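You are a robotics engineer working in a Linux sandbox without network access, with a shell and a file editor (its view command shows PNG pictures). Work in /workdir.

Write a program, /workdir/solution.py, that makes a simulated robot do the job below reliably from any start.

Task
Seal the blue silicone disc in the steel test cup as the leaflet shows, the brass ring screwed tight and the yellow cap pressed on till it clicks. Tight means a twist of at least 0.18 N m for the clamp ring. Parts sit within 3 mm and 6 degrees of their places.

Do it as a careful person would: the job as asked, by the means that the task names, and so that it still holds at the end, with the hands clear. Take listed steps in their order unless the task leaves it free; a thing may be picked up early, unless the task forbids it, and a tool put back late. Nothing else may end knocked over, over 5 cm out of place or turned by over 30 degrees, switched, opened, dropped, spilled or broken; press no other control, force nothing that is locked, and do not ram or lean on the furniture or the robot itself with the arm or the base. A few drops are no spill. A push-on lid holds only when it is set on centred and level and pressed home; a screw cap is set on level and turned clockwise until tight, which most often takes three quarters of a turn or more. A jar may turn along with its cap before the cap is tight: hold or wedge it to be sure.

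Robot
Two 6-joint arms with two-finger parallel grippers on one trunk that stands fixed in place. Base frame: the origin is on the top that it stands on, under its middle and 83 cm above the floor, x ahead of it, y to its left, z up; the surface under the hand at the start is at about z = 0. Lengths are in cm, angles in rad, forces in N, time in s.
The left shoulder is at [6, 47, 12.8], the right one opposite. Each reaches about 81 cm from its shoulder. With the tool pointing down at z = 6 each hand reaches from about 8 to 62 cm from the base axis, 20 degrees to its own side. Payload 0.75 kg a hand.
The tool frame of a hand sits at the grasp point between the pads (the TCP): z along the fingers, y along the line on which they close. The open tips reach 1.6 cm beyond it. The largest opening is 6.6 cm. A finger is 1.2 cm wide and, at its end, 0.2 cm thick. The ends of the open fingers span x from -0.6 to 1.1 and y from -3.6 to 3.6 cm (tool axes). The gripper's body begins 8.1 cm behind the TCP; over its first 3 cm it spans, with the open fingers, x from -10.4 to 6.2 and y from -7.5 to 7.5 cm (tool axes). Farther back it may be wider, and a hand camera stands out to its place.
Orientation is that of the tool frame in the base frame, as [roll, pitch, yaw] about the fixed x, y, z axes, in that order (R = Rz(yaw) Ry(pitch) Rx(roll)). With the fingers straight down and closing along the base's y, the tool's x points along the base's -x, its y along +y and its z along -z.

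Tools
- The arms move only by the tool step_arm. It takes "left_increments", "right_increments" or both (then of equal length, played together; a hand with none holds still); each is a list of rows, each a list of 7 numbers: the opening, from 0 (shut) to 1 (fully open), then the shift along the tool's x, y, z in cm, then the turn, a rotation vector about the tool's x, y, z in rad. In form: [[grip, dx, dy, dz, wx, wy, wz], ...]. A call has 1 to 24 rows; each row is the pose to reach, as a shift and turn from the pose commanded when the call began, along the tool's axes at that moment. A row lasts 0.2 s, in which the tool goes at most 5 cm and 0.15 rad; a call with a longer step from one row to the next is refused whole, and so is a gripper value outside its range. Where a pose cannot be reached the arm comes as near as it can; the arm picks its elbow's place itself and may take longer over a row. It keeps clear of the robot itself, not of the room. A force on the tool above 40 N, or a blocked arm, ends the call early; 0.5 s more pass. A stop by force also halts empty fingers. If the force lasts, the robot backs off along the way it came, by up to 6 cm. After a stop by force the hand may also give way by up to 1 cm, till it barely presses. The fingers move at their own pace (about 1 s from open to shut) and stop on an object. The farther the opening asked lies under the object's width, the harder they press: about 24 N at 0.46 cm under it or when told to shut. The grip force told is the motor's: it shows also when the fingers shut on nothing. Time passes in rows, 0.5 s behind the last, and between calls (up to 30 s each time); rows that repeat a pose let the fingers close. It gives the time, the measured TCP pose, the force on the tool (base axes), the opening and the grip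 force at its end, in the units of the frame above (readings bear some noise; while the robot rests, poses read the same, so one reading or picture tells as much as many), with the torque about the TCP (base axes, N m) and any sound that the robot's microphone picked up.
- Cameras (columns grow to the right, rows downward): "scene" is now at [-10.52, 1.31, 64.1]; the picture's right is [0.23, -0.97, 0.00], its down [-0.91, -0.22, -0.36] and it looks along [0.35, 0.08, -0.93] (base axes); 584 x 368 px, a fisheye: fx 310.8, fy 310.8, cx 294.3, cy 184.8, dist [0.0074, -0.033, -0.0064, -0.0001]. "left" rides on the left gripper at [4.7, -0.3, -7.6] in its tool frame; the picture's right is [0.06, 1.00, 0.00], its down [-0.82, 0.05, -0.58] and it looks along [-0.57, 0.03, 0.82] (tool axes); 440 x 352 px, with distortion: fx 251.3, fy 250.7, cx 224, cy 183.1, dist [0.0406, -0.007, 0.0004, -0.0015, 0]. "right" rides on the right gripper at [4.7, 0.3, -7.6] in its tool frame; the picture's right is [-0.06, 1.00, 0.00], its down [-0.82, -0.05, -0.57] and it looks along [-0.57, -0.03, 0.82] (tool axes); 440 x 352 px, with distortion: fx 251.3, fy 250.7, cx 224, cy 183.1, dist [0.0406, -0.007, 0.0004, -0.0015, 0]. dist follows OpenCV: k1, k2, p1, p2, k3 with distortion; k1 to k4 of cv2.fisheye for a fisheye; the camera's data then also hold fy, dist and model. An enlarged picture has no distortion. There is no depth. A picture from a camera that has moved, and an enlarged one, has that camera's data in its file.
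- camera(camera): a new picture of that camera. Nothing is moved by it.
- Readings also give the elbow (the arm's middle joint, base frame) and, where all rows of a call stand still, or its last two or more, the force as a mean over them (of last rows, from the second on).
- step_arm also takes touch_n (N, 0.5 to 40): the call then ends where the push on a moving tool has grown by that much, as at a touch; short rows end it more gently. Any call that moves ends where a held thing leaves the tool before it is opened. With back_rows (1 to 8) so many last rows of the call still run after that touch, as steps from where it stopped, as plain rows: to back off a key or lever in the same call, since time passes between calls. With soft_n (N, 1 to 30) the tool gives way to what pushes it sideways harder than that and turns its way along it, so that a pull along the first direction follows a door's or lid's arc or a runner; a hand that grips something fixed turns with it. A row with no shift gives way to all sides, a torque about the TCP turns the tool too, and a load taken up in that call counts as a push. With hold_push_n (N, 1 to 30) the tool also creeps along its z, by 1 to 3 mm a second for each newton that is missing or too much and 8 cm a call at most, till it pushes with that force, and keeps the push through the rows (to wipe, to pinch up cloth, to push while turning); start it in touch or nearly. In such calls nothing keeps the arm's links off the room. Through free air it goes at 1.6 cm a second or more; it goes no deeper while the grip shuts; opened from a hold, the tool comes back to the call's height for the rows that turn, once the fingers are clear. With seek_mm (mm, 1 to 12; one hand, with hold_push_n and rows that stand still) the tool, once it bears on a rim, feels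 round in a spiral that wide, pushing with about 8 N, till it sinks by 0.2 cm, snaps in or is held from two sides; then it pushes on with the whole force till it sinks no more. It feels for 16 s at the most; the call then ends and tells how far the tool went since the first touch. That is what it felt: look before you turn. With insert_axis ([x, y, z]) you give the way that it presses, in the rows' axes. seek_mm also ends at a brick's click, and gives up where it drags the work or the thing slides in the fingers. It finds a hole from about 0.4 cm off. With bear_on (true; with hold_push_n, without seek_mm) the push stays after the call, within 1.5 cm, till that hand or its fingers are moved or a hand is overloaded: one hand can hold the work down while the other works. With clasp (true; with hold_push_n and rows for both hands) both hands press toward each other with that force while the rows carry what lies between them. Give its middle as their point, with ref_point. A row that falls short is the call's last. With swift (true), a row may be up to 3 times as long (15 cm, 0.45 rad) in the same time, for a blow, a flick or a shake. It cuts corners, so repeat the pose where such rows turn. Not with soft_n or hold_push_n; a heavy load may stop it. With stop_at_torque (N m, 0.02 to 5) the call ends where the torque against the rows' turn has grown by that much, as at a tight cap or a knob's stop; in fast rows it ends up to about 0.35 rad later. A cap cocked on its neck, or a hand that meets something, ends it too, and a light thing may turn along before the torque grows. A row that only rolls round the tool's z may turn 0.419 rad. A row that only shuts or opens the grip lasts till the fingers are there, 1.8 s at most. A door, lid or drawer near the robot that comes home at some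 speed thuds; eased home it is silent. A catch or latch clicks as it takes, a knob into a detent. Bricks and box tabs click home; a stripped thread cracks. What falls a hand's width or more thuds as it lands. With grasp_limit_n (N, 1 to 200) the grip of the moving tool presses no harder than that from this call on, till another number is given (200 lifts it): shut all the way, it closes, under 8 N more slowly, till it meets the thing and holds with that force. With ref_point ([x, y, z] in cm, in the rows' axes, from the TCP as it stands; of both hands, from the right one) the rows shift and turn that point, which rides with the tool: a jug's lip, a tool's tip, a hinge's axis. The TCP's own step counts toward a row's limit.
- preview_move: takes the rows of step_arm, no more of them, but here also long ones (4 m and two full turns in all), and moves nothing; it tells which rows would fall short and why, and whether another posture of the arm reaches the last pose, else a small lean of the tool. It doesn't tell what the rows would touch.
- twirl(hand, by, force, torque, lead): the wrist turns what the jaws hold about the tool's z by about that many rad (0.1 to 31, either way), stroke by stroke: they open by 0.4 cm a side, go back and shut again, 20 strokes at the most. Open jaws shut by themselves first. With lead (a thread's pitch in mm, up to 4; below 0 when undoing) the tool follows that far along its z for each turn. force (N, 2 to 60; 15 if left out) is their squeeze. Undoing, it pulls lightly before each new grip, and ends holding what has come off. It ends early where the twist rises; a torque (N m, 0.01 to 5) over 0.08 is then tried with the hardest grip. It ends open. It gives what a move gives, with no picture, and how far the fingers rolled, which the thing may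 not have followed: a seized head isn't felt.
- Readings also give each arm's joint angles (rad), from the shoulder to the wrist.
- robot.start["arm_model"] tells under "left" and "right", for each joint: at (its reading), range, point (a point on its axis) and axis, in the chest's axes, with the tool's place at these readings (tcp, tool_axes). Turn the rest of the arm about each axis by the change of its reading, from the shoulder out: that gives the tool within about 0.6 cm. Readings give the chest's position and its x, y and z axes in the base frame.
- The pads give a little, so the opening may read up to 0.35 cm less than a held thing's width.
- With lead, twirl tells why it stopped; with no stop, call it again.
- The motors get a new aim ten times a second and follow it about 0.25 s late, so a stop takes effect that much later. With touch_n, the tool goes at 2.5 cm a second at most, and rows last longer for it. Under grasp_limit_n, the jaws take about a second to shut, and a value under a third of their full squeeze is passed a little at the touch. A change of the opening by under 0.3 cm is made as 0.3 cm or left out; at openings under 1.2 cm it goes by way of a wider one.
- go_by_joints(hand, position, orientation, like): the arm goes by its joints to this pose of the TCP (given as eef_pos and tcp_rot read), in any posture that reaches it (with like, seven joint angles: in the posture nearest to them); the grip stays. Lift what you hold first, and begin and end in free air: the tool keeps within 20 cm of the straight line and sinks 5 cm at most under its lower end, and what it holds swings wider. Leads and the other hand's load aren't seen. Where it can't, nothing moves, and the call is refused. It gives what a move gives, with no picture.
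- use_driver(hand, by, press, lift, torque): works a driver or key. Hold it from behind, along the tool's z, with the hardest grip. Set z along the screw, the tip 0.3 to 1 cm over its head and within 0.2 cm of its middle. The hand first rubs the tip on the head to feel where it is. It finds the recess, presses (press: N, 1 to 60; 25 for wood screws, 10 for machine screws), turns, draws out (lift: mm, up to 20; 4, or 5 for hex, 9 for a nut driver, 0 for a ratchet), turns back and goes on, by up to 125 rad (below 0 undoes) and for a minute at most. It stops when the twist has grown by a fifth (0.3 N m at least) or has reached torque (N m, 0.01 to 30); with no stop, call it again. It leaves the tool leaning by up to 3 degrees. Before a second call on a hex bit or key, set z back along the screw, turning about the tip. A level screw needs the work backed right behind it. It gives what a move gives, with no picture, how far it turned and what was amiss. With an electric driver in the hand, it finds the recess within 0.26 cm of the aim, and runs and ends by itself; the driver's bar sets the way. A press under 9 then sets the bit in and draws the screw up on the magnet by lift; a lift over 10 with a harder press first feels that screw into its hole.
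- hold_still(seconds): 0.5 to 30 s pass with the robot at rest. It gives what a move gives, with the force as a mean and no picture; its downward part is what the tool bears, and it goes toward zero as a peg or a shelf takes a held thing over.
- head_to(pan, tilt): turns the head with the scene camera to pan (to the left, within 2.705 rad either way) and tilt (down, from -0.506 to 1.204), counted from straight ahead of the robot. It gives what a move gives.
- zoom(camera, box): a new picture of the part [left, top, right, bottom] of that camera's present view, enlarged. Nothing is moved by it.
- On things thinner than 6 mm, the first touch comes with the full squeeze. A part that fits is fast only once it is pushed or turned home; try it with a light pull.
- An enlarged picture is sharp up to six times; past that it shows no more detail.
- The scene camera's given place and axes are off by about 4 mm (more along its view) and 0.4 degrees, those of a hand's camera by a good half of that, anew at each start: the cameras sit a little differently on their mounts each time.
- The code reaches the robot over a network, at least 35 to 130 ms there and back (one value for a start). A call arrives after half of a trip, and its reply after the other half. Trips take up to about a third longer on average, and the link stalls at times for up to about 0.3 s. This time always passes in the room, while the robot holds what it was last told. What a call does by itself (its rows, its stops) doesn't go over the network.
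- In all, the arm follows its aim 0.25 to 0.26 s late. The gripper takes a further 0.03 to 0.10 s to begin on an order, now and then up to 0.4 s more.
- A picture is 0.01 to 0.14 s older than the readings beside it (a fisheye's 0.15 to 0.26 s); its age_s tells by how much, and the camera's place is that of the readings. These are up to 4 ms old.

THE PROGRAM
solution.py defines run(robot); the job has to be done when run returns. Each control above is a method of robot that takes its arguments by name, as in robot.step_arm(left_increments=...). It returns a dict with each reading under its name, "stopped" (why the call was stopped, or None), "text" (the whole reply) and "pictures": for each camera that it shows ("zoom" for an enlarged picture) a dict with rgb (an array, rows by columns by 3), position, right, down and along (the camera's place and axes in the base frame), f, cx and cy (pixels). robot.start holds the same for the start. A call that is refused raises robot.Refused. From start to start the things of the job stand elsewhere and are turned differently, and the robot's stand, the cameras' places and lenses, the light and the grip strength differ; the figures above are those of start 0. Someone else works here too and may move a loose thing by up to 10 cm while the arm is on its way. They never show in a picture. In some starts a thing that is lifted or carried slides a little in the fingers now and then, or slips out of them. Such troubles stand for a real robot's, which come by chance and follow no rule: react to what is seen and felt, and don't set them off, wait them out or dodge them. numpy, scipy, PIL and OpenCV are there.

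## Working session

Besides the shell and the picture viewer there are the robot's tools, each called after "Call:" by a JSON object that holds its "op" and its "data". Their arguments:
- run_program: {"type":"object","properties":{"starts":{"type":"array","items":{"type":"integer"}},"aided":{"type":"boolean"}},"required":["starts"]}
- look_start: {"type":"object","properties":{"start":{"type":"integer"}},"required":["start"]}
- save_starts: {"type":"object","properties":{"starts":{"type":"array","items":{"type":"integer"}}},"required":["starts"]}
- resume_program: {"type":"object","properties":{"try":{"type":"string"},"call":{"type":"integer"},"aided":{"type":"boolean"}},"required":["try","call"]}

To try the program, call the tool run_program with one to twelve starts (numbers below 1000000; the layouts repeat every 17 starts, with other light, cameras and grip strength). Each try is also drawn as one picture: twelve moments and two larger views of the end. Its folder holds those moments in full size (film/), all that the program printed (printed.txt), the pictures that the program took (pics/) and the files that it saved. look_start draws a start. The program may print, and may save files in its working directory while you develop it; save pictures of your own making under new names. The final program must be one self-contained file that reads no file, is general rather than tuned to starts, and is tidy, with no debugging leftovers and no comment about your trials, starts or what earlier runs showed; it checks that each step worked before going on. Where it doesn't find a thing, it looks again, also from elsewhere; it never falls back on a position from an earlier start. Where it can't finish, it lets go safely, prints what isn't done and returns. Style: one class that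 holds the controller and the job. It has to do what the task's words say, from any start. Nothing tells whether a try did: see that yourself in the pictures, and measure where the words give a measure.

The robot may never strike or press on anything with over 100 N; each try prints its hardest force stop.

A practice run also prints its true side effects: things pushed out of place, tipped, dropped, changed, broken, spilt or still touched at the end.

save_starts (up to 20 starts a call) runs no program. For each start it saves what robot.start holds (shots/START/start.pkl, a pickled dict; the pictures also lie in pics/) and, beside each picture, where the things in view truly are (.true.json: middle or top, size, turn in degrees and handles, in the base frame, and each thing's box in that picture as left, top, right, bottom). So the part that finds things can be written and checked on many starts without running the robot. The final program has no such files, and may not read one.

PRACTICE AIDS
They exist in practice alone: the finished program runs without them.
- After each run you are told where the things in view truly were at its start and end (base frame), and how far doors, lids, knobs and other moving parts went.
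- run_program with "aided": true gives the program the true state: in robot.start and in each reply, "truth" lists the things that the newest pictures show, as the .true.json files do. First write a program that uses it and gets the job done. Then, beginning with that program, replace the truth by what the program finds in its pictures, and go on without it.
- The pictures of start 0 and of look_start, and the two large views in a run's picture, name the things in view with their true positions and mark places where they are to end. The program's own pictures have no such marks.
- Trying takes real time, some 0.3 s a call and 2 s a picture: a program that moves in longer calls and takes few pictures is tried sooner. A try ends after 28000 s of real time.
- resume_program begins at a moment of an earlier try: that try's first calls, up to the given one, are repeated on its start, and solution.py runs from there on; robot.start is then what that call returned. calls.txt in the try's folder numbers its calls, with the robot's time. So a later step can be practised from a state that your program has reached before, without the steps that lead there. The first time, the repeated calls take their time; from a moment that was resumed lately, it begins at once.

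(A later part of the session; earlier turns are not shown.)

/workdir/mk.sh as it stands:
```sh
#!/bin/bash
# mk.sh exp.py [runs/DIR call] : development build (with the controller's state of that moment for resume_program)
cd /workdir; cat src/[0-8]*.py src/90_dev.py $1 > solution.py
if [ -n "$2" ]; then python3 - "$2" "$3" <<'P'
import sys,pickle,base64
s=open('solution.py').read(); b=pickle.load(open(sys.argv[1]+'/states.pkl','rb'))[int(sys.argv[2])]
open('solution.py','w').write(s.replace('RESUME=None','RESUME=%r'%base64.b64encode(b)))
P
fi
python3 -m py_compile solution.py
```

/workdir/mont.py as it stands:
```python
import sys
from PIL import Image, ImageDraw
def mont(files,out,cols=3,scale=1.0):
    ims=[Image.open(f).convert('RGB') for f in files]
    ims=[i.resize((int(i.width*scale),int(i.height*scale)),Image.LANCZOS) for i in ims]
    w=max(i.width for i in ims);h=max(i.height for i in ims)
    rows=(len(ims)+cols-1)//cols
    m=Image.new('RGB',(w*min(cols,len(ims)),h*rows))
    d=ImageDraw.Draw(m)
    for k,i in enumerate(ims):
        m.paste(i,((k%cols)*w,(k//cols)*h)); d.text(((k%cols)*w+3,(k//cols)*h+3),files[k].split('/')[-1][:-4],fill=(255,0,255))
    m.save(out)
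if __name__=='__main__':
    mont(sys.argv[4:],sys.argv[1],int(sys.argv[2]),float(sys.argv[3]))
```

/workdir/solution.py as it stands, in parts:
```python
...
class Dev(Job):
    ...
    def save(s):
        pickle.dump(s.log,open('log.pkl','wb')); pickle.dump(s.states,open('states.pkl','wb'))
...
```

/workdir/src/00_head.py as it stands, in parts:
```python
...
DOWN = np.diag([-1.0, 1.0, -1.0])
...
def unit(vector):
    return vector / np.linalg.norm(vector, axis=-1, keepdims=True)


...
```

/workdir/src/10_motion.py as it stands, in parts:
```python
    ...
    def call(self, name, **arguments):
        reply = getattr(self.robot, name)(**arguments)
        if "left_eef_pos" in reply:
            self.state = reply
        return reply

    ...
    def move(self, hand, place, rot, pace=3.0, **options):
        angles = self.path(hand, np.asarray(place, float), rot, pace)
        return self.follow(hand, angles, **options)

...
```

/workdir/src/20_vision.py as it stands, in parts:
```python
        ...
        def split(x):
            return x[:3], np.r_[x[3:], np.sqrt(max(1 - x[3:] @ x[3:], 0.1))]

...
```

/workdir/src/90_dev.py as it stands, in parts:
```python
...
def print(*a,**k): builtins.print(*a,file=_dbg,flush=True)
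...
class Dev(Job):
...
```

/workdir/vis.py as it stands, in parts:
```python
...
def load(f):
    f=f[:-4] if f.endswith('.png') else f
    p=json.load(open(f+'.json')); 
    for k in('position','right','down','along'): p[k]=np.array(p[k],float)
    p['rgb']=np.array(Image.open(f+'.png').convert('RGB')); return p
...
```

View /workdir/start0/pics/000_scene.png

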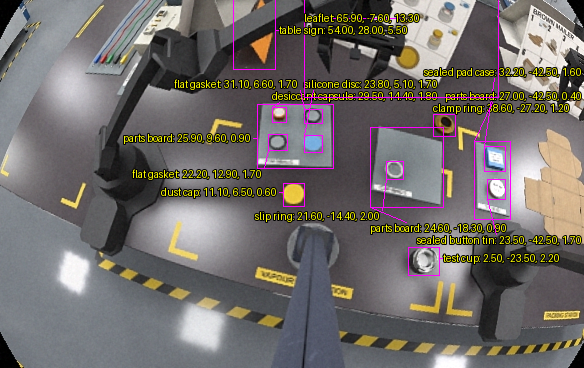

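```bash
cd /workdir && cat tab.py | head -20; python3 - <<'P'
import json,glob
for s in range(17):
    T={}
    for f in glob.glob(f'shots/{s}/pics/*.true.json'):
        for t in json.load(open(f))['things']: T[(t['name'],tuple(t['centre']))]=t
    o=[]
    for n in('test cup','clamp ring','dust cap','slip ring','silicone disc'):
        for t in T.values():
            if t['name']==n: o.append(f"{n.split()[-1] if n!='clamp ring' else 'clamp'}{tuple(t['centre'])}"+(f"T{t['tilt']}" if t.get('tilt') else ''))
    o+= [f"B{tuple(t['centre'][:2])}{t['yaw']:.0f}" for t in T.values() if t['name']=='parts board' and t['size'][0]==17 and t['centre'][1]<0]
    print(s,' '.join(o).replace(', ',','))
P
ls runs | tr '\n' ' '; cat s1.py s3.py vis.py | head -120
```

```text
import json,pickle
for s in range(17):
    st=pickle.load(open(f'shots/{s}/start.pkl','rb'))
    th={}
    for c in ['scene','left','right']:
        for t in json.load(open(f'shots/{s}/pics/000_{c}.true.json'))['things']:
            th[(t['name'],tuple(t['centre']))]=t
    print('---',s,st['left_eef_pos'],st['right_eef_pos'],st['head pan, tilt'],st['pictures']['scene']['position'],st['chest position'])
    for k in sorted(th):
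        t=th[k]; print('   ',t['name'],t['centre'],t['size'],t['yaw'],t['foot_top_z'])
0 cup(2.5,-23.5,2.2) clamp(38.6,-27.2,1.2) cap(11.1,6.5,0.6) ring(21.6,-14.4,2.0) disc(23.8,5.1,1.7) B(24.6,-18.3)-89
1 cup(22.9,-5.2,2.2) clamp(27.8,-20.3,2.0) cap(14.8,-29.0,1.0)T11 ring(21.5,-15.6,2.0) disc(21.6,17.3,1.7) B(24.0,-19.9)-97
2 cup(22.3,-0.8,2.2) clamp(27.7,-30.7,1.8)T13 cap(8.0,-9.7,0.6) ring(20.5,-16.6,2.0) disc(22.1,18.8,1.7) B(22.9,-21.0)-98
3 cup(11.7,12.3,2.2) clamp(29.6,-29.9,1.6)T9 cap(10.3,2.2,0.6) ring(18.0,-15.9,2.0) disc(22.7,9.5,1.7) B(20.2,-20.4)-100
4 cup(24.9,4.6,2.2) clamp(39.9,-28.8,1.2) cap(15.0,2.3,0.6) ring(14.8,-14.3,2.0) disc(24.3,18.6,1.7) B(17.2,-18.7)-99
5 cup(17.4,2.8,2.2) clamp(29.5,-29.3,1.6)T9 cap(13.7,-24.9,1.1)T12 ring(22.8,-13.9,2.0) disc(22.8,16.4,1.7) B(23.1,-18.9)-123
6 cup(21.6,-0.3,2.2) clamp(33.3,-25.2,1.2) cap(13.5,-26.2,1.4) ring(16.7,-14.3,2.0) disc(24.5,11.9,1.7) B(19.7,-18.3)-90
7 cup(24.4,-5.4,2.2) clamp(36.7,-20.9,1.2) cap(11.3,-30.6,0.6) ring(19.8,-17.6,2.0) disc(20.3,14.7,1.7) B(22.8,-21.6)-90
8 cup(21.3,4.2,2.2) clamp(40.5,-21.3,1.2) cap(25.9,-7.1,0.6) ring(18.6,-16.2,2.0) disc(22.2,17.5,1.7) B(19.9,-21.1)-113
9 cup(17.8,4.2,2.2) clamp(31.3,-31.3,1.2) cap(16.4,-26.5,1.1)T12 ring(22.6,-14.4,2.0) disc(23.6,17.8,1.7) B(25.6,-18.4)-90
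10 cup(19.1,-6.9,2.2) clamp(34.5,-23.4,1.6)T10 cap(17.6,3.1,0.6) ring(22.0,-16.6,2.0) disc(21.8,16.2,1.7) B(24.3,-21.1)-100
11 cup(9.7,1.7,2.2) clamp(36.4,-24.4,1.6)T10 cap(24.8,-27.2,1.4) ring(21.9,-15.9,2.0) disc(21.1,6.5,1.7) B(25.4,-19.4)-81
12 cup(26.6,-2.7,2.2) clamp(27.9,-27.3,1.8)T13 cap(18.7,-3.8,0.6) ring(18.1,-16.6,2.0) disc(23.4,11.7,1.7) B(19.9,-21.3)-106
13 cup(20.8,0.0,2.2) clamp(28.9,-32.0,1.2) cap(9.1,-29.7,0.6) ring(23.5,-14.0,2.0) disc(23.0,13.0,1.7) B(26.1,-18.3)-95
14 cup(9.0,6.2,2.2) clamp(32.4,-19.9,1.8)T13 cap(21.8,-4.4,0.6) ring(18.8,-15.4,2.0) disc(22.0,18.5,1.7) B(22.5,-18.7)-79
15 cup(14.2,6.0,2.2) clamp(39.8,-26.2,1.2) cap(8.4,-22.5,0.6) ring(19.4,-14.6,2.0) disc(20.9,17.4,1.7) B(22.8,-18.3)-84
16 cup(25.5,-4.1,2.2) clamp(40.7,-24.4,1.2) cap(15.0,0.8,0.6) ring(23.9,-15.6,2.0) disc(19.8,16.9,1.7) B(26.1,-20.1)-101
002_start12 003_start12 004_start12 005_start12 006_start12 006_start5 007_start12 008_start12 009_start1 010_start5 011_start12 012_start13 013_start8 014_start13 015_start13 016_start12 017_start13 018_start13 019_start13 020_start13 021_start12 021_start8 022_start12 023_start12 024_start12 025_start12 026_start12 026_start13 027_start13 027_start6 028_start13 028_start6 029_start6 030_start6 031_start13 032_start13 033_start13 034_start13 035_start13 036_start13 037_start13 038_start13 def run(robot):
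    j=Dev(robot)
    j.call('head_to',pan=0,tilt=1.2)
    j.move('right',[22,-36,25],DOWN); j.move('left',[22,34,25],DOWN)
    r=j.call('camera',camera='scene')
    T=r['truth']
    def hover(h,t,ups):
        c=np.array(t['centre']); top=t['foot_top_z'][1]
        for up in ups:
            j.move(h,[c[0],c[1],top+1.6+up],DOWN)
            if up>5: j.call('zoom',camera=h,box=[114,40,334,216])
            else: j.call('zoom',camera=h,box=[104,60,344,252])
            print(j.n,t['name'],up,j.pose(h)[0])
        j.move(h,[c[0],c[1],12],DOWN)
    for t in T:
        if t['name'] in('flat gasket','silicone disc','desiccant capsule'):
            j.move('left',[*t['centre'][:2],12],DOWN); hover('left',t,[6,2])
    j.move('left',[22,34,25],DOWN)
    for t in T:
        if t['name'] in('slip ring','clamp ring','dust cap','test cup'):
            j.move('right',[*t['centre'][:2],12],DOWN); hover('right',t,[6,2])
    j.save()
def run(robot):
    j=Dev(robot)
    j.call('head_to',pan=0,tilt=1.2)
    j.move('right',[22,-36,25],DOWN); j.move('left',[22,34,25],DOWN)
    r=j.call('camera',camera='scene')
    T=r['truth']
    def hover(h,t):
        c=np.array(t['centre']); top=t['foot_top_z'][1]; rad=t['size'][0]/2+1.3
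        for dx,dy,up in((0,0,7),(0,0,2),(-6,0,4),(-9,0,4)):
            j.move(h,[c[0]+dx,c[1]+dy,max(top+1.6+up,7.5 if dx else 0)],DOWN)
            p,R=j.pose(h); m=j.mount[h]; q=R.T@(c-p); u=project(m,q); s=m.f*rad/((q-m.place)@m.axes[2])
            s=s*1.1; u=np.clip(u,[1.25*s,s],[440-1.25*s,352-s])
            j.call('zoom',camera=h,box=[int(v) for v in(u[0]-1.25*s,u[1]-s,u[0]+1.25*s,u[1]+s)])
        print(t['name'],c,top)
        j.move(h,[c[0],c[1],12],DOWN)
    done=set()
    for t in T:
        if t['name'] in('flat gasket','silicone disc','desiccant capsule') and t['name'] not in done:
            j.move('left',[*t['centre'][:2],12],DOWN); hover('left',t); done.add(t['name'])
    j.move('left',[22,34,25],DOWN)
    for t in T:
        if t['name'] in('slip ring','clamp ring','dust cap','test cup'):
            j.move('right',[*t['centre'][:2],12],DOWN); hover('right',t)
    j.save()
import numpy as np, cv2, json
from scipy.spatial.transform import Rotation as Rot
from scipy.optimize import minimize, least_squares
from scipy import ndimage as ndi
from PIL import Image
np.set_printoptions(suppress=True,precision=3,linewidth=180)
def load(f):
    f=f[:-4] if f.endswith('.png') else f
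    p=json.load(open(f+'.json')); 
    for k in('position','right','down','along'): p[k]=np.array(p[k],float)
    p['rgb']=np.array(Image.open(f+'.png').convert('RGB')); return p
def axes(p): return np.array([p['right'],p['down'],p['along']])
def project(p,P):
    v=(np.asarray(P)-p['position'])@axes(p).T
    return np.stack([p['cx']+p['f']*v[...,0]/v[...,2],p['cy']+p['f']*v[...,1]/v[...,2]],-1)
def ray(p,u,v): 
    d=np.array([(u-p['cx'])/p['f'],(v-p['cy'])/p['f'],1])@axes(p); return d/np.linalg.norm(d)
def circ(pose,r,z,t):
    R=Rot.from_rotvec([pose[3],pose[4],0]).as_matrix()
    return pose[:3]+np.stack([r*np.cos(t),r*np.sin(t),z+0*t],-1)@R.T
def grads(p,s=1.0):
    g=np.log(p['rgb'].astype(np.float32).mean(2)+20)
    return ndi.gaussian_filter(g,s,order=(0,1)),ndi.gaussian_filter(g,s,order=(1,0))
T=np.linspace(0,2*np.pi,180,endpoint=False)
def resp(p,G,pose,r,z,t=T):
    a=project(p,circ(pose,r,z,t));b=project(p,circ(pose,r,z,t+0.01))
    d=b-a;n=np.stack([d[:,1],-d[:,0]],1);n/=np.linalg.norm(n,axis=1)[:,None]
    gx=ndi.map_coordinates(G[0],[a[:,1],a[:,0]],order=1);gy=ndi.map_coordinates(G[1],[a[:,1],a[:,0]],order=1)
    return gx*n[:,0]+gy*n[:,1]
def fitpts(p,pts,r,z,pose):
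    def f(x):
        a=project(p,circ(x,r,z,np.linspace(0,6.2832,3000)))
        return np.array([np.linalg.norm(a-q,axis=1).min() for q in pts])
    return least_squares(f,pose,diff_step=1e-3,x_scale=[1,1,1,.1,.1]).x
def draw(p,pose,rings,out,S=3):
    im=cv2.resize(p['rgb'],None,fx=S,fy=S,interpolation=cv2.INTER_CUBIC)
    for r,z in rings:
        for u,v in project(p,circ(pose,r,z,T[::2])): cv2.circle(im,(int((u+.5)*S),int((v+.5)*S)),1,(255,0,0),-1)
    if out: Image.fromarray(im).save(out)
    return im

def visible(cam,rings,k,t):
    """cam in object frame; rings (r,z,side) side +1 outer, -1 inner"""
    r,z,side=rings[k][:3]
    P=np.stack([r*np.cos(t),r*np.sin(t),z+0*t],-1); ok=np.ones(len(t),bool)
    for r2,z2,s2 in [q[:3] for q in rings]:
        if s2==side and z2>z+1e-6:
            Q=P+(cam-P)*((z2-z)/(cam[2]-z)); ok&=side*(np.hypot(Q[:,0],Q[:,1])-r2)>0.03
    return ok
def edges(p,pose,rings,w,img,n=120):
    R=Rot.from_rotvec([pose[3],pose[4],0]).as_matrix(); cam=R.T@(p['position']-pose[:3])
    t0=np.linspace(0,2*np.pi,n,endpoint=False); out=[]
    s=np.arange(-w-1,w+1.01,0.5)
    for k,q in enumerate(rings):
        t=t0[visible(cam,rings,k,t0)]
        if not len(t): continue
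        a=project(p,circ(pose,q[0],q[1],t));d=project(p,circ(pose,q[0],q[1],t+.01))-a
        d/=np.linalg.norm(d,axis=1)[:,None]; nn=np.stack([d[:,1],-d[:,0]],1)
        prof=0
        for o in(-1.5,0,1.5):
            S=a[:,None]+o*d[:,None]+s[None,:,None]*nn[:,None]
            prof=prof+cv2.remap(img,S[...,0].astype('f'),S[...,1].astype('f'),cv2.INTER_CUBIC,borderMode=cv2.BORDER_REPLICATE)/3
        g=np.linalg.norm(prof[:,2:]-prof[:,:-2],axis=2); ss=s[1:-1]
        i=g[:,1:-1].argmax(1)+1; j=np.arange(len(t)); g0,g1,g2=g[j,i-1],g[j,i],g[j,i+1]
        ok=(g1>=g0)&(g1>=g2)&(g1>6)&(a>3).all(1)&(a<np.array(img.shape[1::-1])-4).all(1)
        off=ss[i]+0.25*(g0-g2)/(g0-2*g1+g2-1e-9)
        out+=[(k,t[m],*(a[m]+off[m]*nn[m]),*nn[m],g1[m]) for m in np.nonzero(ok)[0]]
    return np.array(out)
def resid(p,pose,rings,E):
    q=np.array([r[:2] for r in rings])[E[:,0].astype(int)]
    return ((project(p,circ(pose,q[:,0],q[:,1],E[:,1]))-E[:,2:4])*E[:,4:6]).sum(1)
def prep(p): return cv2.GaussianBlur(p['rgb'].astype('f'),(0,0),0.7)
```

```bash
cd /workdir && ls runs/028_start6 | head -8; ls runs/028_start6/pics | head; cat runs/028_start6/pics/*_scene.json | head -c 900; echo; grep -l '"scene"' runs/*/calls.txt | head -3; grep -h zoom runs/00[2-5]*/calls.txt | head -8
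```

```text
calls.txt
dbg.txt
film
film.png
pics
printed.txt
solution.py
v008_cup.jpg
000_left.json
000_left.png
000_right.json
000_right.png
000_scene.json
000_scene.png
005_scene.json
005_scene.png
006_scene.json
006_scene.png
{"position": [-8.49, -4.01, 67.58], "right": [-0.471, -0.8821, 0.0], "down": [-0.5803, 0.3099, -0.7531], "along": [0.6643, -0.3548, -0.6579], "f": 310.8, "cx": 294.3, "cy": 184.8, "fy": 310.8, "dist": [0.0074, -0.033, -0.0064, -0.0001], "model": "fisheye", "age_s": 0.23}{"position": [-10.38, 0.01, 64.1], "right": [0.0016, -1.0, 0.0], "down": [-0.9324, -0.0015, -0.3614], "along": [0.3614, 0.0006, -0.9324], "f": 310.8, "cx": 294.3, "cy": 184.8, "fy": 310.8, "dist": [0.0074, -0.033, -0.0064, -0.0001], "model": "fisheye", "age_s": 0.224}{"position": [-10.38, 0.01, 64.1], "right": [0.0016, -1.0, 0.0], "down": [-0.9324, -0.0015, -0.3614], "along": [0.3614, 0.0006, -0.9324], "f": 310.8, "cx": 294.3, "cy": 184.8, "fy": 310.8, "dist": [0.0074, -0.033, -0.0064, -0.0001], "model": "fisheye", "age_s": 0.241}
4 4.1 s zoom
5 4.3 s zoom
6 4.4 s zoom
7 4.6 s zoom
8 4.7 s zoom
11 6.6 s zoom
12 6.8 s zoom
13 6.9 s zoom
```

```bash
cd /workdir && python3 -c "
from PIL import Image
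Image.open('runs/028_start6/pics/005_scene.png').resize((1168,736),Image.BICUBIC).save('pics/a.png')"; cat runs/002_start12/pics/004_zoom.json; python3 -c "
from PIL import Image;print(Image.open('/workdir/runs/002_start12/pics/004_zoom.png').size)"; grep zoom runs/002_start12/solution.py | tail -5
```

```text
{"position": [-7.06, 0.0, 68.61], "right": [-0.0001, -1.0, 0.0], "down": [-0.5643, 0.0001, -0.8256], "along": [0.8256, -0.0001, -0.5643], "f": 959.0, "cx": 275.7, "cy": 267.6, "age_s": 0.24}(584, 584)
        z=robot.zoom(camera='scene',box=[int(b) for b in box]); print(z['text'], {k:(v if k!='rgb' else v.shape) for k,v in z['pictures']['zoom'].items()})
            z=robot.zoom(camera='scene',box=[int(u-30),int(v-20),int(u+30),int(v+20)]); print(t['name'])
```

View /workdir/pics/a.png

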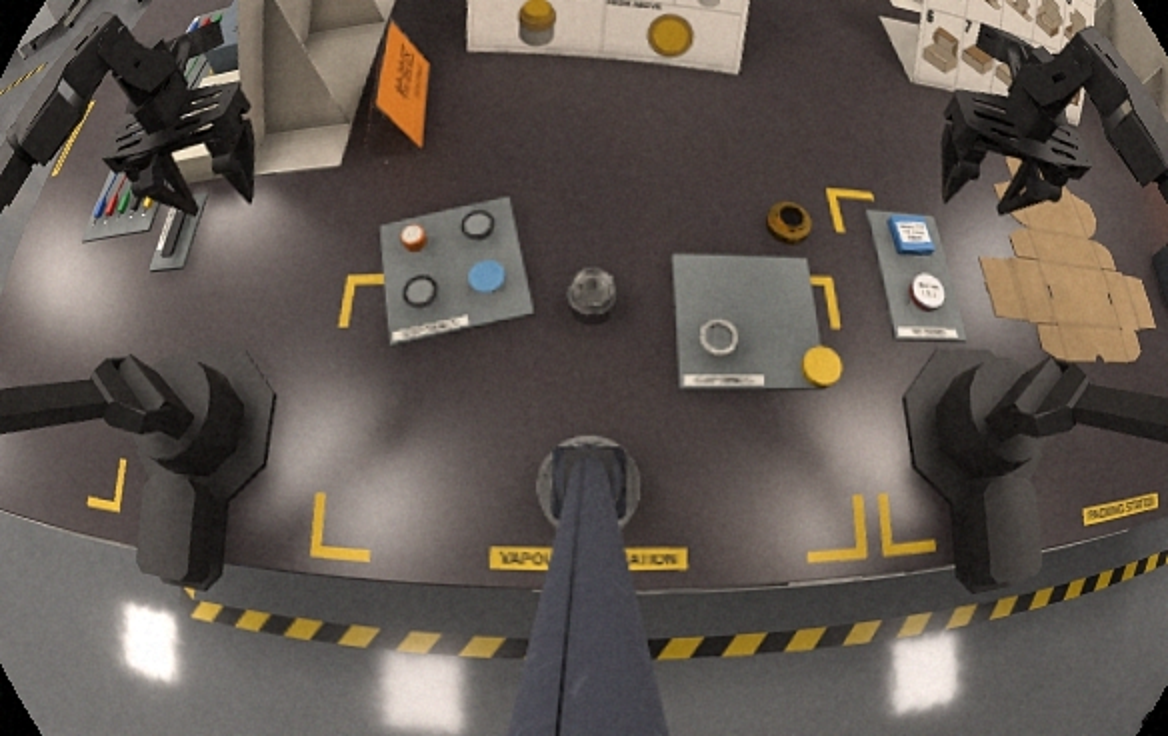

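```bash
cd /workdir && cat > s4.py <<'E'
def run(robot):
    j=Dev(robot)
    pic=j.call('head_to',pan=0,tilt=1.2)
    j.move('right',[22,-36,25],DOWN,4.); j.move('left',[22,34,25],DOWN,4.)
    pic=j.call('camera',camera='scene')['pictures']['scene']
    for P in([20,16,2],[20,-17,2]):
        v=np.array([pic[k] for k in('right','down','along')])@(np.array(P)-pic['position'])
        u=np.array([pic['cx'],pic['cy']])+pic['f']*np.arctan2(np.hypot(*v[:2]),v[2])*unit(v[:2])
        h=pic['f']*.335
        j.call('zoom',camera='scene',box=[int(a) for a in(*(u-h),*(u+h))])
    j.save()
E
./mk.sh s4.py
```

```text
(no output)
```

Call:
{"op": "run_program", "data": {"starts": [17,18,19,20,22,24,25,28,29,31,32,33], "aided": true}}

```text
start 17: the program ran to its end; ended at 7 s after 6 calls; force stops 0; side effects: none; picture: runs/039_start17/film.png
truly, at the start (base frame, cm): test cup middle [2.5, -23.5, 2.2], turned -140.0 degrees; desiccant capsule middle [29.5, 14.4, 1.8], turned -78.0 degrees; flat gasket middle [22.2, 12.9, 1.7], turned -78.0 degrees; silicone disc middle [23.8, 5.1, 1.7], turned -78.0 degrees; flat gasket middle [31.1, 6.6, 1.7], turned -78.0 degrees; slip ring middle [21.6, -14.4, 2.0], turned -89.0 degrees; clamp ring middle [38.6, -27.2, 1.2], turned -127.0 degrees; dust cap middle [11.1, 6.5, 0.6], turned -108.0 degrees; sealed pad case middle [32.2, -42.5, 1.6], turned -86.0 degrees; rubber strip middle [35.0, 60.0, 1.9], turned 180.0 degrees; wiring chart middle [65.0, 42.7, 17.6], turned 180.0 degrees; parts board middle [35.0, 60.5, 0.8], turned 180.0 degrees; parts board middle [27.0, -42.5, 0.4], turned -90.0 degrees; strip fixture middle [54.0, 58.8, 3.7], turned 180.0 degrees; sealed button tin middle [23.5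, -42.5, 1.7], turned -97.0 degrees; table sign middle [54.0, 28.0, 5.5], turned -174.0 degrees
truly, at the end (base frame, cm): test cup middle [2.5, -23.5, 2.2], turned -140.0 degrees; desiccant capsule middle [29.5, 14.4, 1.8], turned -78.0 degrees; flat gasket middle [22.2, 12.9, 1.7], turned -78.0 degrees; silicone disc middle [23.8, 5.1, 1.7], turned -78.0 degrees; flat gasket middle [31.1, 6.6, 1.7], turned -78.0 degrees; slip ring middle [21.6, -14.4, 2.0], turned -89.0 degrees; clamp ring middle [38.6, -27.2, 1.2], turned -127.0 degrees; dust cap middle [11.1, 6.5, 0.6], turned -108.0 degrees; sealed button tin middle [23.5, -42.5, 1.7], turned -97.0 degrees; parts board middle [27.0, -42.5, 0.4], turned -90.0 degrees; sealed pad case middle [32.2, -42.5, 1.6], turned -86.0 degrees; parts board middle [24.6, -18.3, 0.9], turned -89.0 degrees; parts board middle [25.9, 9.6, 0.9], turned -78.0 degrees; rubber strip middle [35.0, 60.0, 1.9], turned 180.0 degrees; parts board middle [35.0, 60.5, 0.8], turned 180.0 degrees; table sign middle [54.0, 28.0, 5.5], turned -174.0 degrees

start 18: the program ran to its end; ended at 8 s after 6 calls; force stops 0; side effects: none; picture: runs/039_start18/film.png
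truly, at the start (base frame, cm): test cup middle [22.9, -5.2, 2.2], turned -177.0 degrees; desiccant capsule middle [30.1, 24.3, 1.8], turned -97.0 degrees; flat gasket middle [22.6, 25.2, 1.7], turned -97.0 degrees; silicone disc middle [21.6, 17.3, 1.7], turned -97.0 degrees; flat gasket middle [29.1, 16.4, 1.7], turned -97.0 degrees; slip ring middle [21.5, -15.6, 2.0], turned -97.0 degrees; clamp ring middle [27.8, -20.3, 2.0], turned -98.0 degrees; dust cap middle [14.8, -29.0, 1.0], turned -149.0 degrees; parts board middle [24.0, -19.9, 0.9], turned -97.0 degrees; parts board middle [25.1, 20.9, 0.9], turned -97.0 degrees; table sign middle [54.0, 28.0, 5.5], turned -174.0 degrees; sealed button tin middle [23.5, -42.5, 1.7], turned -97.0 degrees; sealed pad case middle [32.2, -42.5, 1.6], turned -86.0 degrees; parts board middle [27.0, -42.5, 0.4], turned -90.0 degrees; leaflet middle [67.3, -6.1, 13.3], turned -102.0 degrees
truly, at the end (base frame, cm): test cup middle [22.9, -5.2, 2.2], turned -177.0 degrees; desiccant capsule middle [30.1, 24.3, 1.8], turned -97.0 degrees; flat gasket middle [22.6, 25.2, 1.7], turned -97.0 degrees; silicone disc middle [21.6, 17.3, 1.7], turned -97.0 degrees; flat gasket middle [29.1, 16.4, 1.7], turned -97.0 degrees; slip ring middle [21.5, -15.6, 2.0], turned -97.0 degrees; clamp ring middle [27.8, -20.3, 2.0], turned -98.0 degrees; dust cap middle [14.8, -29.0, 1.0], turned -149.0 degrees; sealed button tin middle [23.5, -42.5, 1.7], turned -97.0 degrees; parts board middle [27.0, -42.5, 0.4], turned -90.0 degrees; sealed pad case middle [32.2, -42.5, 1.6], turned -86.0 degrees; parts board middle [25.1, 20.9, 0.9], turned -97.0 degrees; parts board middle [24.0, -19.9, 0.9], turned -97.0 degrees; rubber strip middle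 [35.0, 60.0, 1.9], turned 180.0 degrees; parts board middle [35.0, 60.5, 0.8], turned 180.0 degrees; table sign middle [54.0, 28.0, 5.5], turned -174.0 degrees

start 19: the program ran to its end; ended at 8 s after 6 calls; force stops 0; side effects: none; picture: runs/039_start19/film.png
truly, at the start (base frame, cm): test cup middle [22.3, -0.8, 2.2], turned -104.0 degrees; desiccant capsule middle [31.2, 24.9, 1.8], turned -103.0 degrees; flat gasket middle [23.9, 26.6, 1.7], turned -103.0 degrees; silicone disc middle [22.1, 18.8, 1.7], turned -103.0 degrees; flat gasket middle [29.4, 17.1, 1.7], turned -103.0 degrees; slip ring middle [20.5, -16.6, 2.0], turned -98.0 degrees; clamp ring middle [27.7, -30.7, 1.8], turned 91.0 degrees; dust cap middle [8.0, -9.7, 0.6], turned -115.0 degrees; parts board middle [25.9, 22.0, 0.9], turned -103.0 degrees; table sign middle [54.0, 28.0, 5.5], turned -174.0 degrees; parts board middle [22.9, -21.0, 0.9], turned -98.0 degrees; wiring chart middle [65.0, 42.8, 17.6], turned -180.0 degrees; sealed pad case middle [32.2, -42.5, 1.6], turned -86.0 degrees; sealed button tin middle [23.5, -42.5, 1.7], turned -97.0 degrees; parts board middle [27.0, -42.5, 0.4], turned -90.0 degrees
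truly, at the end (base frame, cm): test cup middle [22.3, -0.8, 2.2], turned -104.0 degrees; desiccant capsule middle [31.2, 24.9, 1.8], turned -103.0 degrees; flat gasket middle [23.9, 26.6, 1.7], turned -103.0 degrees; silicone disc middle [22.1, 18.8, 1.7], turned -103.0 degrees; flat gasket middle [29.4, 17.1, 1.7], turned -103.0 degrees; slip ring middle [20.5, -16.6, 2.0], turned -98.0 degrees; clamp ring middle [27.7, -30.7, 1.8], turned 91.0 degrees; dust cap middle [8.0, -9.7, 0.6], turned -115.0 degrees; sealed button tin middle [23.5, -42.5, 1.7], turned -97.0 degrees; parts board middle [27.0, -42.5, 0.4], turned -90.0 degrees; sealed pad case middle [32.2, -42.5, 1.6], turned -86.0 degrees; parts board middle [25.9, 22.0, 0.9], turned -103.0 degrees; parts board middle [22.9, -21.0, 0.9], turned -98.0 degrees; rubber strip middle [35.0, 60.0, 1.9], turned -180.0 degrees; parts board middle [35.0, 60.5, 0.8], turned -180.0 degrees; table sign middle [54.0, 28.0, 5.5], turned -174.0 degrees

start 20: the program ran to its end; ended at 8 s after 6 calls; force stops 0; side effects: none; picture: runs/039_start20/film.png
truly, at the start (base frame, cm): test cup middle [11.7, 12.3, 2.2], turned -98.0 degrees; desiccant capsule middle [30.0, 17.7, 1.8], turned -88.0 degrees; flat gasket middle [22.5, 17.5, 1.7], turned -88.0 degrees; silicone disc middle [22.7, 9.5, 1.7], turned -88.0 degrees; flat gasket middle [30.2, 9.7, 1.7], turned -88.0 degrees; slip ring middle [18.0, -15.9, 2.0], turned -100.0 degrees; clamp ring middle [29.6, -29.9, 1.6], turned 29.0 degrees; dust cap middle [10.3, 2.2, 0.6], turned -56.0 degrees; parts board middle [25.6, 13.6, 0.9], turned -88.0 degrees; table sign middle [54.0, 28.0, 5.5], turned -174.0 degrees; parts board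 middle [20.2, -20.4, 0.9], turned -100.0 degrees; wiring chart middle [65.0, 42.7, 17.6], turned 180.0 degrees; sealed button tin middle [23.5, -42.5, 1.7], turned -97.0 degrees; sealed pad case middle [32.2, -42.5, 1.6], turned -86.0 degrees; parts board middle [27.0, -42.5, 0.4], turned -90.0 degrees; rubber strip middle [35.0, 60.0, 1.9], turned 180.0 degrees
truly, at the end (base frame, cm): test cup middle [11.7, 12.3, 2.2], turned -98.0 degrees; desiccant capsule middle [30.0, 17.7, 1.8], turned -88.0 degrees; flat gasket middle [22.5, 17.5, 1.7], turned -88.0 degrees; silicone disc middle [22.7, 9.5, 1.7], turned -88.0 degrees; flat gasket middle [30.2, 9.7, 1.7], turned -88.0 degrees; slip ring middle [18.0, -15.9, 2.0], turned -100.0 degrees; clamp ring middle [29.6, -29.9, 1.6], turned 29.0 degrees; dust cap middle [10.3, 2.2, 0.6], turned -56.0 degrees; sealed button tin middle [23.5, -42.5, 1.7], turned -97.0 degrees; parts board middle [27.0, -42.5, 0.4], turned -90.0 degrees; sealed pad case middle [32.2, -42.5, 1.6], turned -86.0 degrees; parts board middle [20.2, -20.4, 0.9], turned -100.0 degrees; parts board middle [25.6, 13.6, 0.9], turned -88.0 degrees; rubber strip middle [35.0, 60.0, 1.9], turned 180.0 degrees; parts board middle [35.0, 60.5, 0.8], turned 180.0 degrees; table sign middle [54.0, 28.0, 5.5], turned -174.0 degrees

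start 22: the program ran to its end; ended at 8 s after 6 calls; force stops 0; side effects: none; picture: runs/039_start22/film.png
truly, at the start (base frame, cm): test cup middle [17.4, 2.8, 2.2], turned -23.0 degrees; desiccant capsule middle [28.4, 25.8, 1.8], turned -78.0 degrees; flat gasket middle [21.1, 24.3, 1.7], turned -78.0 degrees; silicone disc middle [22.8, 16.4, 1.7], turned -78.0 degrees; flat gasket middle [30.1, 18.0, 1.7], turned -78.0 degrees; slip ring middle [22.8, -13.9, 2.0], turned -123.0 degrees; clamp ring middle [29.5, -29.3, 1.6], turned 22.0 degrees; dust cap middle [13.7, -24.9, 1.1], turned 28.0 degrees; parts board middle [24.9, 21.0, 0.9], turned -78.0 degrees; parts board middle [23.1, -18.9, 0.9], turned -123.0 degrees; table sign middle [54.0, 28.0, 5.5], turned -174.0 degrees; wiring chart middle [65.0, 42.7, 17.6], turned 180.0 degrees; sealed pad case middle [32.2, -42.5, 1.6], turned -86.0 degrees; parts board middle [27.0, -42.5, 0.4], turned -90.0 degrees; sealed button tin middle [23.5, -42.5, 1.7], turned -97.0 degrees; rubber strip middle [35.0, 60.0, 1.9], turned 180.0 degrees
truly, at the end (base frame, cm): test cup middle [17.4, 2.8, 2.2], turned -23.0 degrees; desiccant capsule middle [28.4, 25.8, 1.8], turned -78.0 degrees; flat gasket middle [21.1, 24.3, 1.7], turned -78.0 degrees; silicone disc middle [22.8, 16.4, 1.7], turned -78.0 degrees; flat gasket middle [30.1, 18.0, 1.7], turned -78.0 degrees; slip ring middle [22.8, -13.9, 2.0], turned -123.0 degrees; clamp ring middle [29.5, -29.3, 1.6], turned 22.0 degrees; dust cap middle [13.7, -24.9, 1.1], turned 28.0 degrees; sealed button tin middle [23.5, -42.5, 1.7], turned -97.0 degrees; parts board middle [27.0, -42.5, 0.4], turned -90.0 degrees; sealed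 pad case middle [32.2, -42.5, 1.6], turned -86.0 degrees; parts board middle [24.9, 21.0, 0.9], turned -78.0 degrees; parts board middle [23.1, -18.9, 0.9], turned -123.0 degrees; rubber strip middle [35.0, 60.0, 1.9], turned 180.0 degrees; parts board middle [35.0, 60.5, 0.8], turned 180.0 degrees; table sign middle [54.0, 28.0, 5.5], turned -174.0 degrees

start 24: the program ran to its end; ended at 8 s after 6 calls; force stops 0; side effects: none; picture: runs/039_start24/film.png
truly, at the start (base frame, cm): test cup middle [24.4, -5.4, 2.2], turned -154.0 degrees; desiccant capsule middle [30.5, 18.8, 1.8], turned -114.0 degrees; flat gasket middle [23.6, 22.0, 1.7], turned -114.0 degrees; silicone disc middle [20.3, 14.7, 1.7], turned -114.0 degrees; flat gasket middle [27.1, 11.6, 1.7], turned -114.0 degrees; slip ring middle [19.8, -17.6, 2.0], turned -90.0 degrees; clamp ring middle [36.7, -20.9, 1.2], turned -99.0 degrees; dust cap middle [11.3, -30.6, 0.6], turned -172.0 degrees; parts board middle [22.8, -21.6, 0.9], turned -90.0 degrees; parts board middle [24.7, 17.1, 0.9], turned -114.0 degrees; sealed pad case middle [32.2, -42.5, 1.6], turned -86.0 degrees; table sign middle [54.0, 28.0, 5.5], turned -174.0 degrees; leaflet middle [65.0, -11.3, 13.3], turned -106.0 degrees; sealed button tin middle [23.5, -42.5, 1.7], turned -97.0 degrees; parts board middle [27.0, -42.5, 0.4], turned -90.0 degrees
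truly, at the end (base frame, cm): test cup middle [24.4, -5.4, 2.2], turned -154.0 degrees; desiccant capsule middle [30.5, 18.8, 1.8], turned -114.0 degrees; flat gasket middle [23.6, 22.0, 1.7], turned -114.0 degrees; silicone disc middle [20.3, 14.7, 1.7], turned -114.0 degrees; flat gasket middle [27.1, 11.6, 1.7], turned -114.0 degrees; slip ring middle [19.8, -17.6, 2.0], turned -90.0 degrees; clamp ring middle [36.7, -20.9, 1.2], turned -99.0 degrees; dust cap middle [11.3, -30.6, 0.6], turned -172.0 degrees; sealed button tin middle [23.5, -42.5, 1.7], turned -97.0 degrees; parts board middle [27.0, -42.5, 0.4], turned -90.0 degrees; sealed pad case middle [32.2, -42.5, 1.6], turned -86.0 degrees; parts board middle [22.8, -21.6, 0.9], turned -90.0 degrees; parts board middle [24.7, 17.1, 0.9], turned -114.0 degrees; rubber strip middle [35.0, 60.0, 1.9], turned 180.0 degrees; parts board middle [35.0, 60.5, 0.8], turned 180.0 degrees; table sign middle [54.0, 28.0, 5.5], turned -174.0 degrees

start 25: the program ran to its end; ended at 8 s after 6 calls; force stops 0; side effects: none; picture: runs/039_start25/film.png
truly, at the start (base frame, cm): test cup middle [21.3, 4.2, 2.2], turned -59.0 degrees; desiccant capsule middle [28.5, 26.5, 1.8], turned -82.0 degrees; flat gasket middle [21.1, 25.4, 1.7], turned -82.0 degrees; silicone disc middle [22.2, 17.5, 1.7], turned -82.0 degrees; flat gasket middle [29.7, 18.6, 1.7], turned -82.0 degrees; slip ring middle [18.6, -16.2, 2.0], turned -113.0 degrees; clamp ring middle [40.5, -21.3, 1.2], turned 25.0 degrees; dust cap middle [25.9, -7.1, 0.6], turned 59.0 degrees; table sign middle [54.0, 28.0, 5.5], turned -174.0 degrees; parts board middle [24.6, 21.9, 0.9], turned -82.0 degrees; parts board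 middle [19.9, -21.1, 0.9], turned -113.0 degrees; wiring chart middle [65.1, 42.6, 17.6], turned -180.0 degrees; leaflet middle [72.1, -3.0, 13.3], turned -97.0 degrees; rubber strip middle [35.0, 60.0, 1.9], turned 180.0 degrees; parts board middle [35.0, 60.5, 0.8], turned 180.0 degrees; strip fixture middle [54.0, 58.8, 3.7], turned 180.0 degrees
truly, at the end (base frame, cm): test cup middle [21.3, 4.2, 2.2], turned -59.0 degrees; desiccant capsule middle [28.5, 26.5, 1.8], turned -82.0 degrees; flat gasket middle [21.1, 25.4, 1.7], turned -82.0 degrees; silicone disc middle [22.2, 17.5, 1.7], turned -82.0 degrees; flat gasket middle [29.7, 18.6, 1.7], turned -82.0 degrees; slip ring middle [18.6, -16.2, 2.0], turned -113.0 degrees; clamp ring middle [40.5, -21.3, 1.2], turned 25.0 degrees; dust cap middle [25.9, -7.1, 0.6], turned 59.0 degrees; sealed button tin middle [23.5, -42.5, 1.7], turned -97.0 degrees; parts board middle [27.0, -42.5, 0.4], turned -90.0 degrees; sealed pad case middle [32.2, -42.5, 1.6], turned -86.0 degrees; parts board middle [24.6, 21.9, 0.9], turned -82.0 degrees; parts board middle [19.9, -21.1, 0.9], turned -113.0 degrees; rubber strip middle [35.0, 60.0, 1.9], turned 180.0 degrees; parts board middle [35.0, 60.5, 0.8], turned 180.0 degrees; table sign middle [54.0, 28.0, 5.5], turned -174.0 degrees

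start 28: the program ran to its end; ended at 8 s after 6 calls; force stops 0; side effects: none; picture: runs/039_start28/film.png
truly, at the start (base frame, cm): test cup middle [9.7, 1.7, 2.2], turned 92.0 degrees; desiccant capsule middle [30.8, 11.6, 1.8], turned -109.0 degrees; flat gasket middle [23.7, 14.0, 1.7], turned -109.0 degrees; silicone disc middle [21.1, 6.5, 1.7], turned -109.0 degrees; flat gasket middle [28.2, 4.0, 1.7], turned -109.0 degrees; slip ring middle [21.9, -15.9, 2.0], turned -81.0 degrees; clamp ring middle [36.4, -24.4, 1.6], turned -46.0 degrees; dust cap middle [24.8, -27.2, 1.4], turned -176.0 degrees; parts board middle [25.4, -19.4, 0.9], turned -81.0 degrees; parts board middle [25.2, 9.3, 0.9], turned -109.0 degrees; sealed pad case middle [32.2, -42.5, 1.6], turned -86.0 degrees; parts board middle [27.0, -42.5, 0.4], turned -90.0 degrees; sealed button tin middle [23.5, -42.5, 1.7], turned -97.0 degrees; table sign middle [54.0, 28.0, 5.5], turned -174.0 degrees; leaflet middle [69.3, -10.8, 13.3], turned -107.0 degrees
truly, at the end (base frame, cm): test cup middle [9.7, 1.7, 2.2], turned 92.0 degrees; desiccant capsule middle [30.8, 11.6, 1.8], turned -109.0 degrees; flat gasket middle [23.7, 14.0, 1.7], turned -109.0 degrees; silicone disc middle [21.1, 6.5, 1.7], turned -109.0 degrees; flat gasket middle [28.2, 4.0, 1.7], turned -109.0 degrees; slip ring middle [21.9, -15.9, 2.0], turned -81.0 degrees; clamp ring middle [36.4, -24.4, 1.6], turned -46.0 degrees; dust cap middle [24.8, -27.2, 1.4], turned -176.0 degrees; sealed button tin middle [23.5, -42.5, 1.7], turned -97.0 degrees; parts board middle [27.0, -42.5, 0.4], turned -90.0 degrees; sealed pad case middle [32.2, -42.5, 1.6], turned -86.0 degrees; parts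 board middle [25.4, -19.4, 0.9], turned -81.0 degrees; parts board middle [25.2, 9.3, 0.9], turned -109.0 degrees; rubber strip middle [35.0, 60.0, 1.9], turned 180.0 degrees; parts board middle [35.0, 60.5, 0.8], turned 180.0 degrees; table sign middle [54.0, 28.0, 5.5], turned -174.0 degrees

start 29: the program ran to its end; ended at 8 s after 6 calls; force stops 0; side effects: none; picture: runs/039_start29/film.png
truly, at the start (base frame, cm): test cup middle [26.6, -2.7, 2.2], turned -9.0 degrees; desiccant capsule middle [30.9, 19.7, 1.8], turned -89.0 degrees; flat gasket middle [23.4, 19.7, 1.7], turned -89.0 degrees; silicone disc middle [23.4, 11.7, 1.7], turned -89.0 degrees; flat gasket middle [30.9, 11.7, 1.7], turned -89.0 degrees; slip ring middle [18.1, -16.6, 2.0], turned -106.0 degrees; clamp ring middle [27.9, -27.3, 1.8], turned -119.0 degrees; dust cap middle [18.7, -3.8, 0.6], turned -39.0 degrees; parts board middle [26.4, 15.7, 0.9], turned -89.0 degrees; parts board middle [19.9, -21.3, 0.9], turned -106.0 degrees; table sign middle [54.0, 28.0, 5.5], turned -174.0 degrees; sealed pad case middle [32.2, -42.5, 1.6], turned -86.0 degrees; sealed button tin middle [23.5, -42.5, 1.7], turned -97.0 degrees; parts board middle [27.0, -42.5, 0.4], turned -90.0 degrees; leaflet middle [70.4, -1.5, 13.3], turned -92.0 degrees; wiring chart middle [65.0, 42.7, 17.6], turned 180.0 degrees
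truly, at the end (base frame, cm): test cup middle [26.6, -2.7, 2.2], turned -9.0 degrees; desiccant capsule middle [30.9, 19.7, 1.8], turned -89.0 degrees; flat gasket middle [23.4, 19.7, 1.7], turned -89.0 degrees; silicone disc middle [23.4, 11.7, 1.7], turned -89.0 degrees; flat gasket middle [30.9, 11.7, 1.7], turned -89.0 degrees; slip ring middle [18.1, -16.6, 2.0], turned -106.0 degrees; clamp ring middle [27.9, -27.3, 1.8], turned -119.0 degrees; dust cap middle [18.7, -3.8, 0.6], turned -39.0 degrees; sealed button tin middle [23.5, -42.5, 1.7], turned -97.0 degrees; parts board middle [27.0, -42.5, 0.4], turned -90.0 degrees; sealed pad case middle [32.2, -42.5, 1.6], turned -86.0 degrees; parts board middle [19.9, -21.3, 0.9], turned -106.0 degrees; parts board middle [26.4, 15.7, 0.9], turned -89.0 degrees; rubber strip middle [35.0, 60.0, 1.9], turned 180.0 degrees; parts board middle [35.0, 60.5, 0.8], turned 180.0 degrees; table sign middle [54.0, 28.0, 5.5], turned -174.0 degrees

start 31: the program ran to its end; ended at 6 s after 6 calls; force stops 0; side effects: none; picture: runs/039_start31/film.png
truly, at the start (base frame, cm): test cup middle [9.0, 6.2, 2.2], turned 96.0 degrees; desiccant capsule middle [27.3, 28.1, 1.8], turned -76.0 degrees; flat gasket middle [20.0, 26.2, 1.7], turned -76.0 degrees; silicone disc middle [21.9, 18.5, 1.7], turned -76.0 degrees; flat gasket middle [29.2, 20.3, 1.7], turned -76.0 degrees; slip ring middle [18.8, -15.4, 2.0], turned -79.0 degrees; clamp ring middle [32.5, -19.9, 1.8], turned 58.0 degrees; dust cap middle [21.8, -4.4, 0.6], turned -175.0 degrees; sealed pad case middle [32.2, -42.5, 1.6], turned -86.0 degrees; parts board middle [27.0, -42.5, 0.4], turned -90.0 degrees; sealed button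 tin middle [23.5, -42.5, 1.7], turned -97.0 degrees; parts board middle [23.9, 23.1, 0.9], turned -76.0 degrees; table sign middle [54.0, 28.0, 5.5], turned -174.0 degrees; rubber strip middle [35.0, 60.0, 1.9], turned -180.0 degrees; parts board middle [22.5, -18.7, 0.9], turned -79.0 degrees; wiring chart middle [65.0, 42.8, 17.6], turned -180.0 degrees
truly, at the end (base frame, cm): test cup middle [9.0, 6.2, 2.2], turned 96.0 degrees; desiccant capsule middle [27.3, 28.1, 1.8], turned -76.0 degrees; flat gasket middle [20.0, 26.2, 1.7], turned -76.0 degrees; silicone disc middle [21.9, 18.5, 1.7], turned -76.0 degrees; flat gasket middle [29.2, 20.3, 1.7], turned -76.0 degrees; slip ring middle [18.8, -15.4, 2.0], turned -79.0 degrees; clamp ring middle [32.5, -19.9, 1.8], turned 58.0 degrees; dust cap middle [21.8, -4.4, 0.6], turned -175.0 degrees; sealed button tin middle [23.5, -42.5, 1.7], turned -97.0 degrees; parts board middle [27.0, -42.5, 0.4], turned -90.0 degrees; sealed pad case middle [32.2, -42.5, 1.6], turned -86.0 degrees; parts board middle [23.9, 23.1, 0.9], turned -76.0 degrees; parts board middle [22.5, -18.7, 0.9], turned -79.0 degrees; rubber strip middle [35.0, 60.0, 1.9], turned -180.0 degrees; parts board middle [35.0, 60.5, 0.8], turned -180.0 degrees; table sign middle [54.0, 28.0, 5.5], turned -174.0 degrees

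start 32: the program ran to its end; ended at 8 s after 6 calls; force stops 0; side effects: none; picture: runs/039_start32/film.png
truly, at the start (base frame, cm): test cup middle [14.2, 6.0, 2.2], turned -95.0 degrees; desiccant capsule middle [29.1, 24.7, 1.8], turned -95.0 degrees; flat gasket middle [21.6, 25.3, 1.7], turned -95.0 degrees; silicone disc middle [20.9, 17.4, 1.7], turned -95.0 degrees; flat gasket middle [28.3, 16.7, 1.7], turned -95.0 degrees; slip ring middle [19.4, -14.6, 2.0], turned -84.0 degrees; clamp ring middle [39.8, -26.2, 1.2], turned 115.0 degrees; dust cap middle [8.4, -22.5, 0.6], turned 176.0 degrees; parts board middle [24.2, 21.1, 0.9], turned -95.0 degrees; table sign middle [54.0, 28.0, 5.5], turned -174.0 degrees; parts board middle [22.8, -18.3, 0.9], turned -84.0 degrees; wiring chart middle [65.0, 42.7, 17.6], turned 180.0 degrees; rubber strip middle [35.0, 60.0, 1.9], turned 180.0 degrees; leaflet middle [68.3, -11.6, 13.3], turned -94.0 degrees; parts board middle [35.0, 60.5, 0.8], turned 180.0 degrees; strip fixture middle [54.0, 58.8, 3.7], turned 180.0 degrees
truly, at the end (base frame, cm): test cup middle [14.2, 6.0, 2.2], turned -95.0 degrees; desiccant capsule middle [29.1, 24.7, 1.8], turned -95.0 degrees; flat gasket middle [21.6, 25.3, 1.7], turned -95.0 degrees; silicone disc middle [20.9, 17.4, 1.7], turned -95.0 degrees; flat gasket middle [28.3, 16.7, 1.7], turned -95.0 degrees; slip ring middle [19.4, -14.6, 2.0], turned -84.0 degrees; clamp ring middle [39.8, -26.2, 1.2], turned 115.0 degrees; dust cap middle [8.4, -22.5, 0.6], turned 176.0 degrees; sealed button tin middle [23.5, -42.5, 1.7], turned -97.0 degrees; parts board middle [27.0, -42.5, 0.4], turned -90.0 degrees; sealed pad case middle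 [32.2, -42.5, 1.6], turned -86.0 degrees; parts board middle [24.2, 21.1, 0.9], turned -95.0 degrees; parts board middle [22.8, -18.3, 0.9], turned -84.0 degrees; rubber strip middle [35.0, 60.0, 1.9], turned 180.0 degrees; parts board middle [35.0, 60.5, 0.8], turned 180.0 degrees; table sign middle [54.0, 28.0, 5.5], turned -174.0 degrees

start 33: the program ran to its end; ended at 8 s after 6 calls; force stops 0; side effects: none; picture: runs/039_start33/film.png
truly, at the start (base frame, cm): test cup middle [25.5, -4.1, 2.2], turned -111.0 degrees; desiccant capsule middle [29.1, 22.8, 1.8], turned -104.0 degrees; flat gasket middle [21.8, 24.6, 1.7], turned -104.0 degrees; silicone disc middle [19.8, 16.9, 1.7], turned -104.0 degrees; flat gasket middle [27.1, 15.0, 1.7], turned -104.0 degrees; slip ring middle [23.9, -15.6, 2.0], turned -101.0 degrees; clamp ring middle [40.7, -24.4, 1.2], turned -131.0 degrees; dust cap middle [15.0, 0.8, 0.6], turned -89.0 degrees; parts board middle [26.1, -20.1, 0.9], turned -101.0 degrees; parts board middle [23.7, 20.0, 0.9], turned -104.0 degrees; table sign middle [54.0, 28.0, 5.5], turned -174.0 degrees; leaflet middle [68.5, -3.6, 13.3], turned -98.0 degrees; sealed pad case middle [32.2, -42.5, 1.6], turned -86.0 degrees; parts board middle [27.0, -42.5, 0.4], turned -90.0 degrees; sealed button tin middle [23.5, -42.5, 1.7], turned -97.0 degrees; wiring chart middle [65.0, 42.7, 17.6], turned 180.0 degrees
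truly, at the end (base frame, cm): test cup middle [25.5, -4.1, 2.2], turned -111.0 degrees; desiccant capsule middle [29.1, 22.8, 1.8], turned -104.0 degrees; flat gasket middle [21.8, 24.6, 1.7], turned -104.0 degrees; silicone disc middle [19.8, 16.9, 1.7], turned -104.0 degrees; flat gasket middle [27.1, 15.0, 1.7], turned -104.0 degrees; slip ring middle [23.9, -15.6, 2.0], turned -101.0 degrees; clamp ring middle [40.7, -24.4, 1.2], turned -131.0 degrees; dust cap middle [15.0, 0.8, 0.6], turned -89.0 degrees; sealed button tin middle [23.5, -42.5, 1.7], turned -97.0 degrees; parts board middle [27.0, -42.5, 0.4], turned -90.0 degrees; sealed pad case middle [32.2, -42.5, 1.6], turned -86.0 degrees; parts board middle [23.7, 20.0, 0.9], turned -104.0 degrees; parts board middle [26.1, -20.1, 0.9], turned -101.0 degrees; rubber strip middle [35.0, 60.0, 1.9], turned 180.0 degrees; parts board middle [35.0, 60.5, 0.8], turned 180.0 degrees; table sign middle [54.0, 28.0, 5.5], turned -174.0 degrees
```

```bash
cd /workdir; ls runs/039_start17/pics; python3 mont.py pics/a.png 4 0.66 runs/039_start{17,19,22,28,31,25}/pics/00[56]_zoom.png
```

```text
000_left.json
000_left.png
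000_right.json
000_right.png
000_scene.json
000_scene.png
005_scene.json
005_scene.png
006_zoom.json
006_zoom.png
007_zoom.json
007_zoom.png
```

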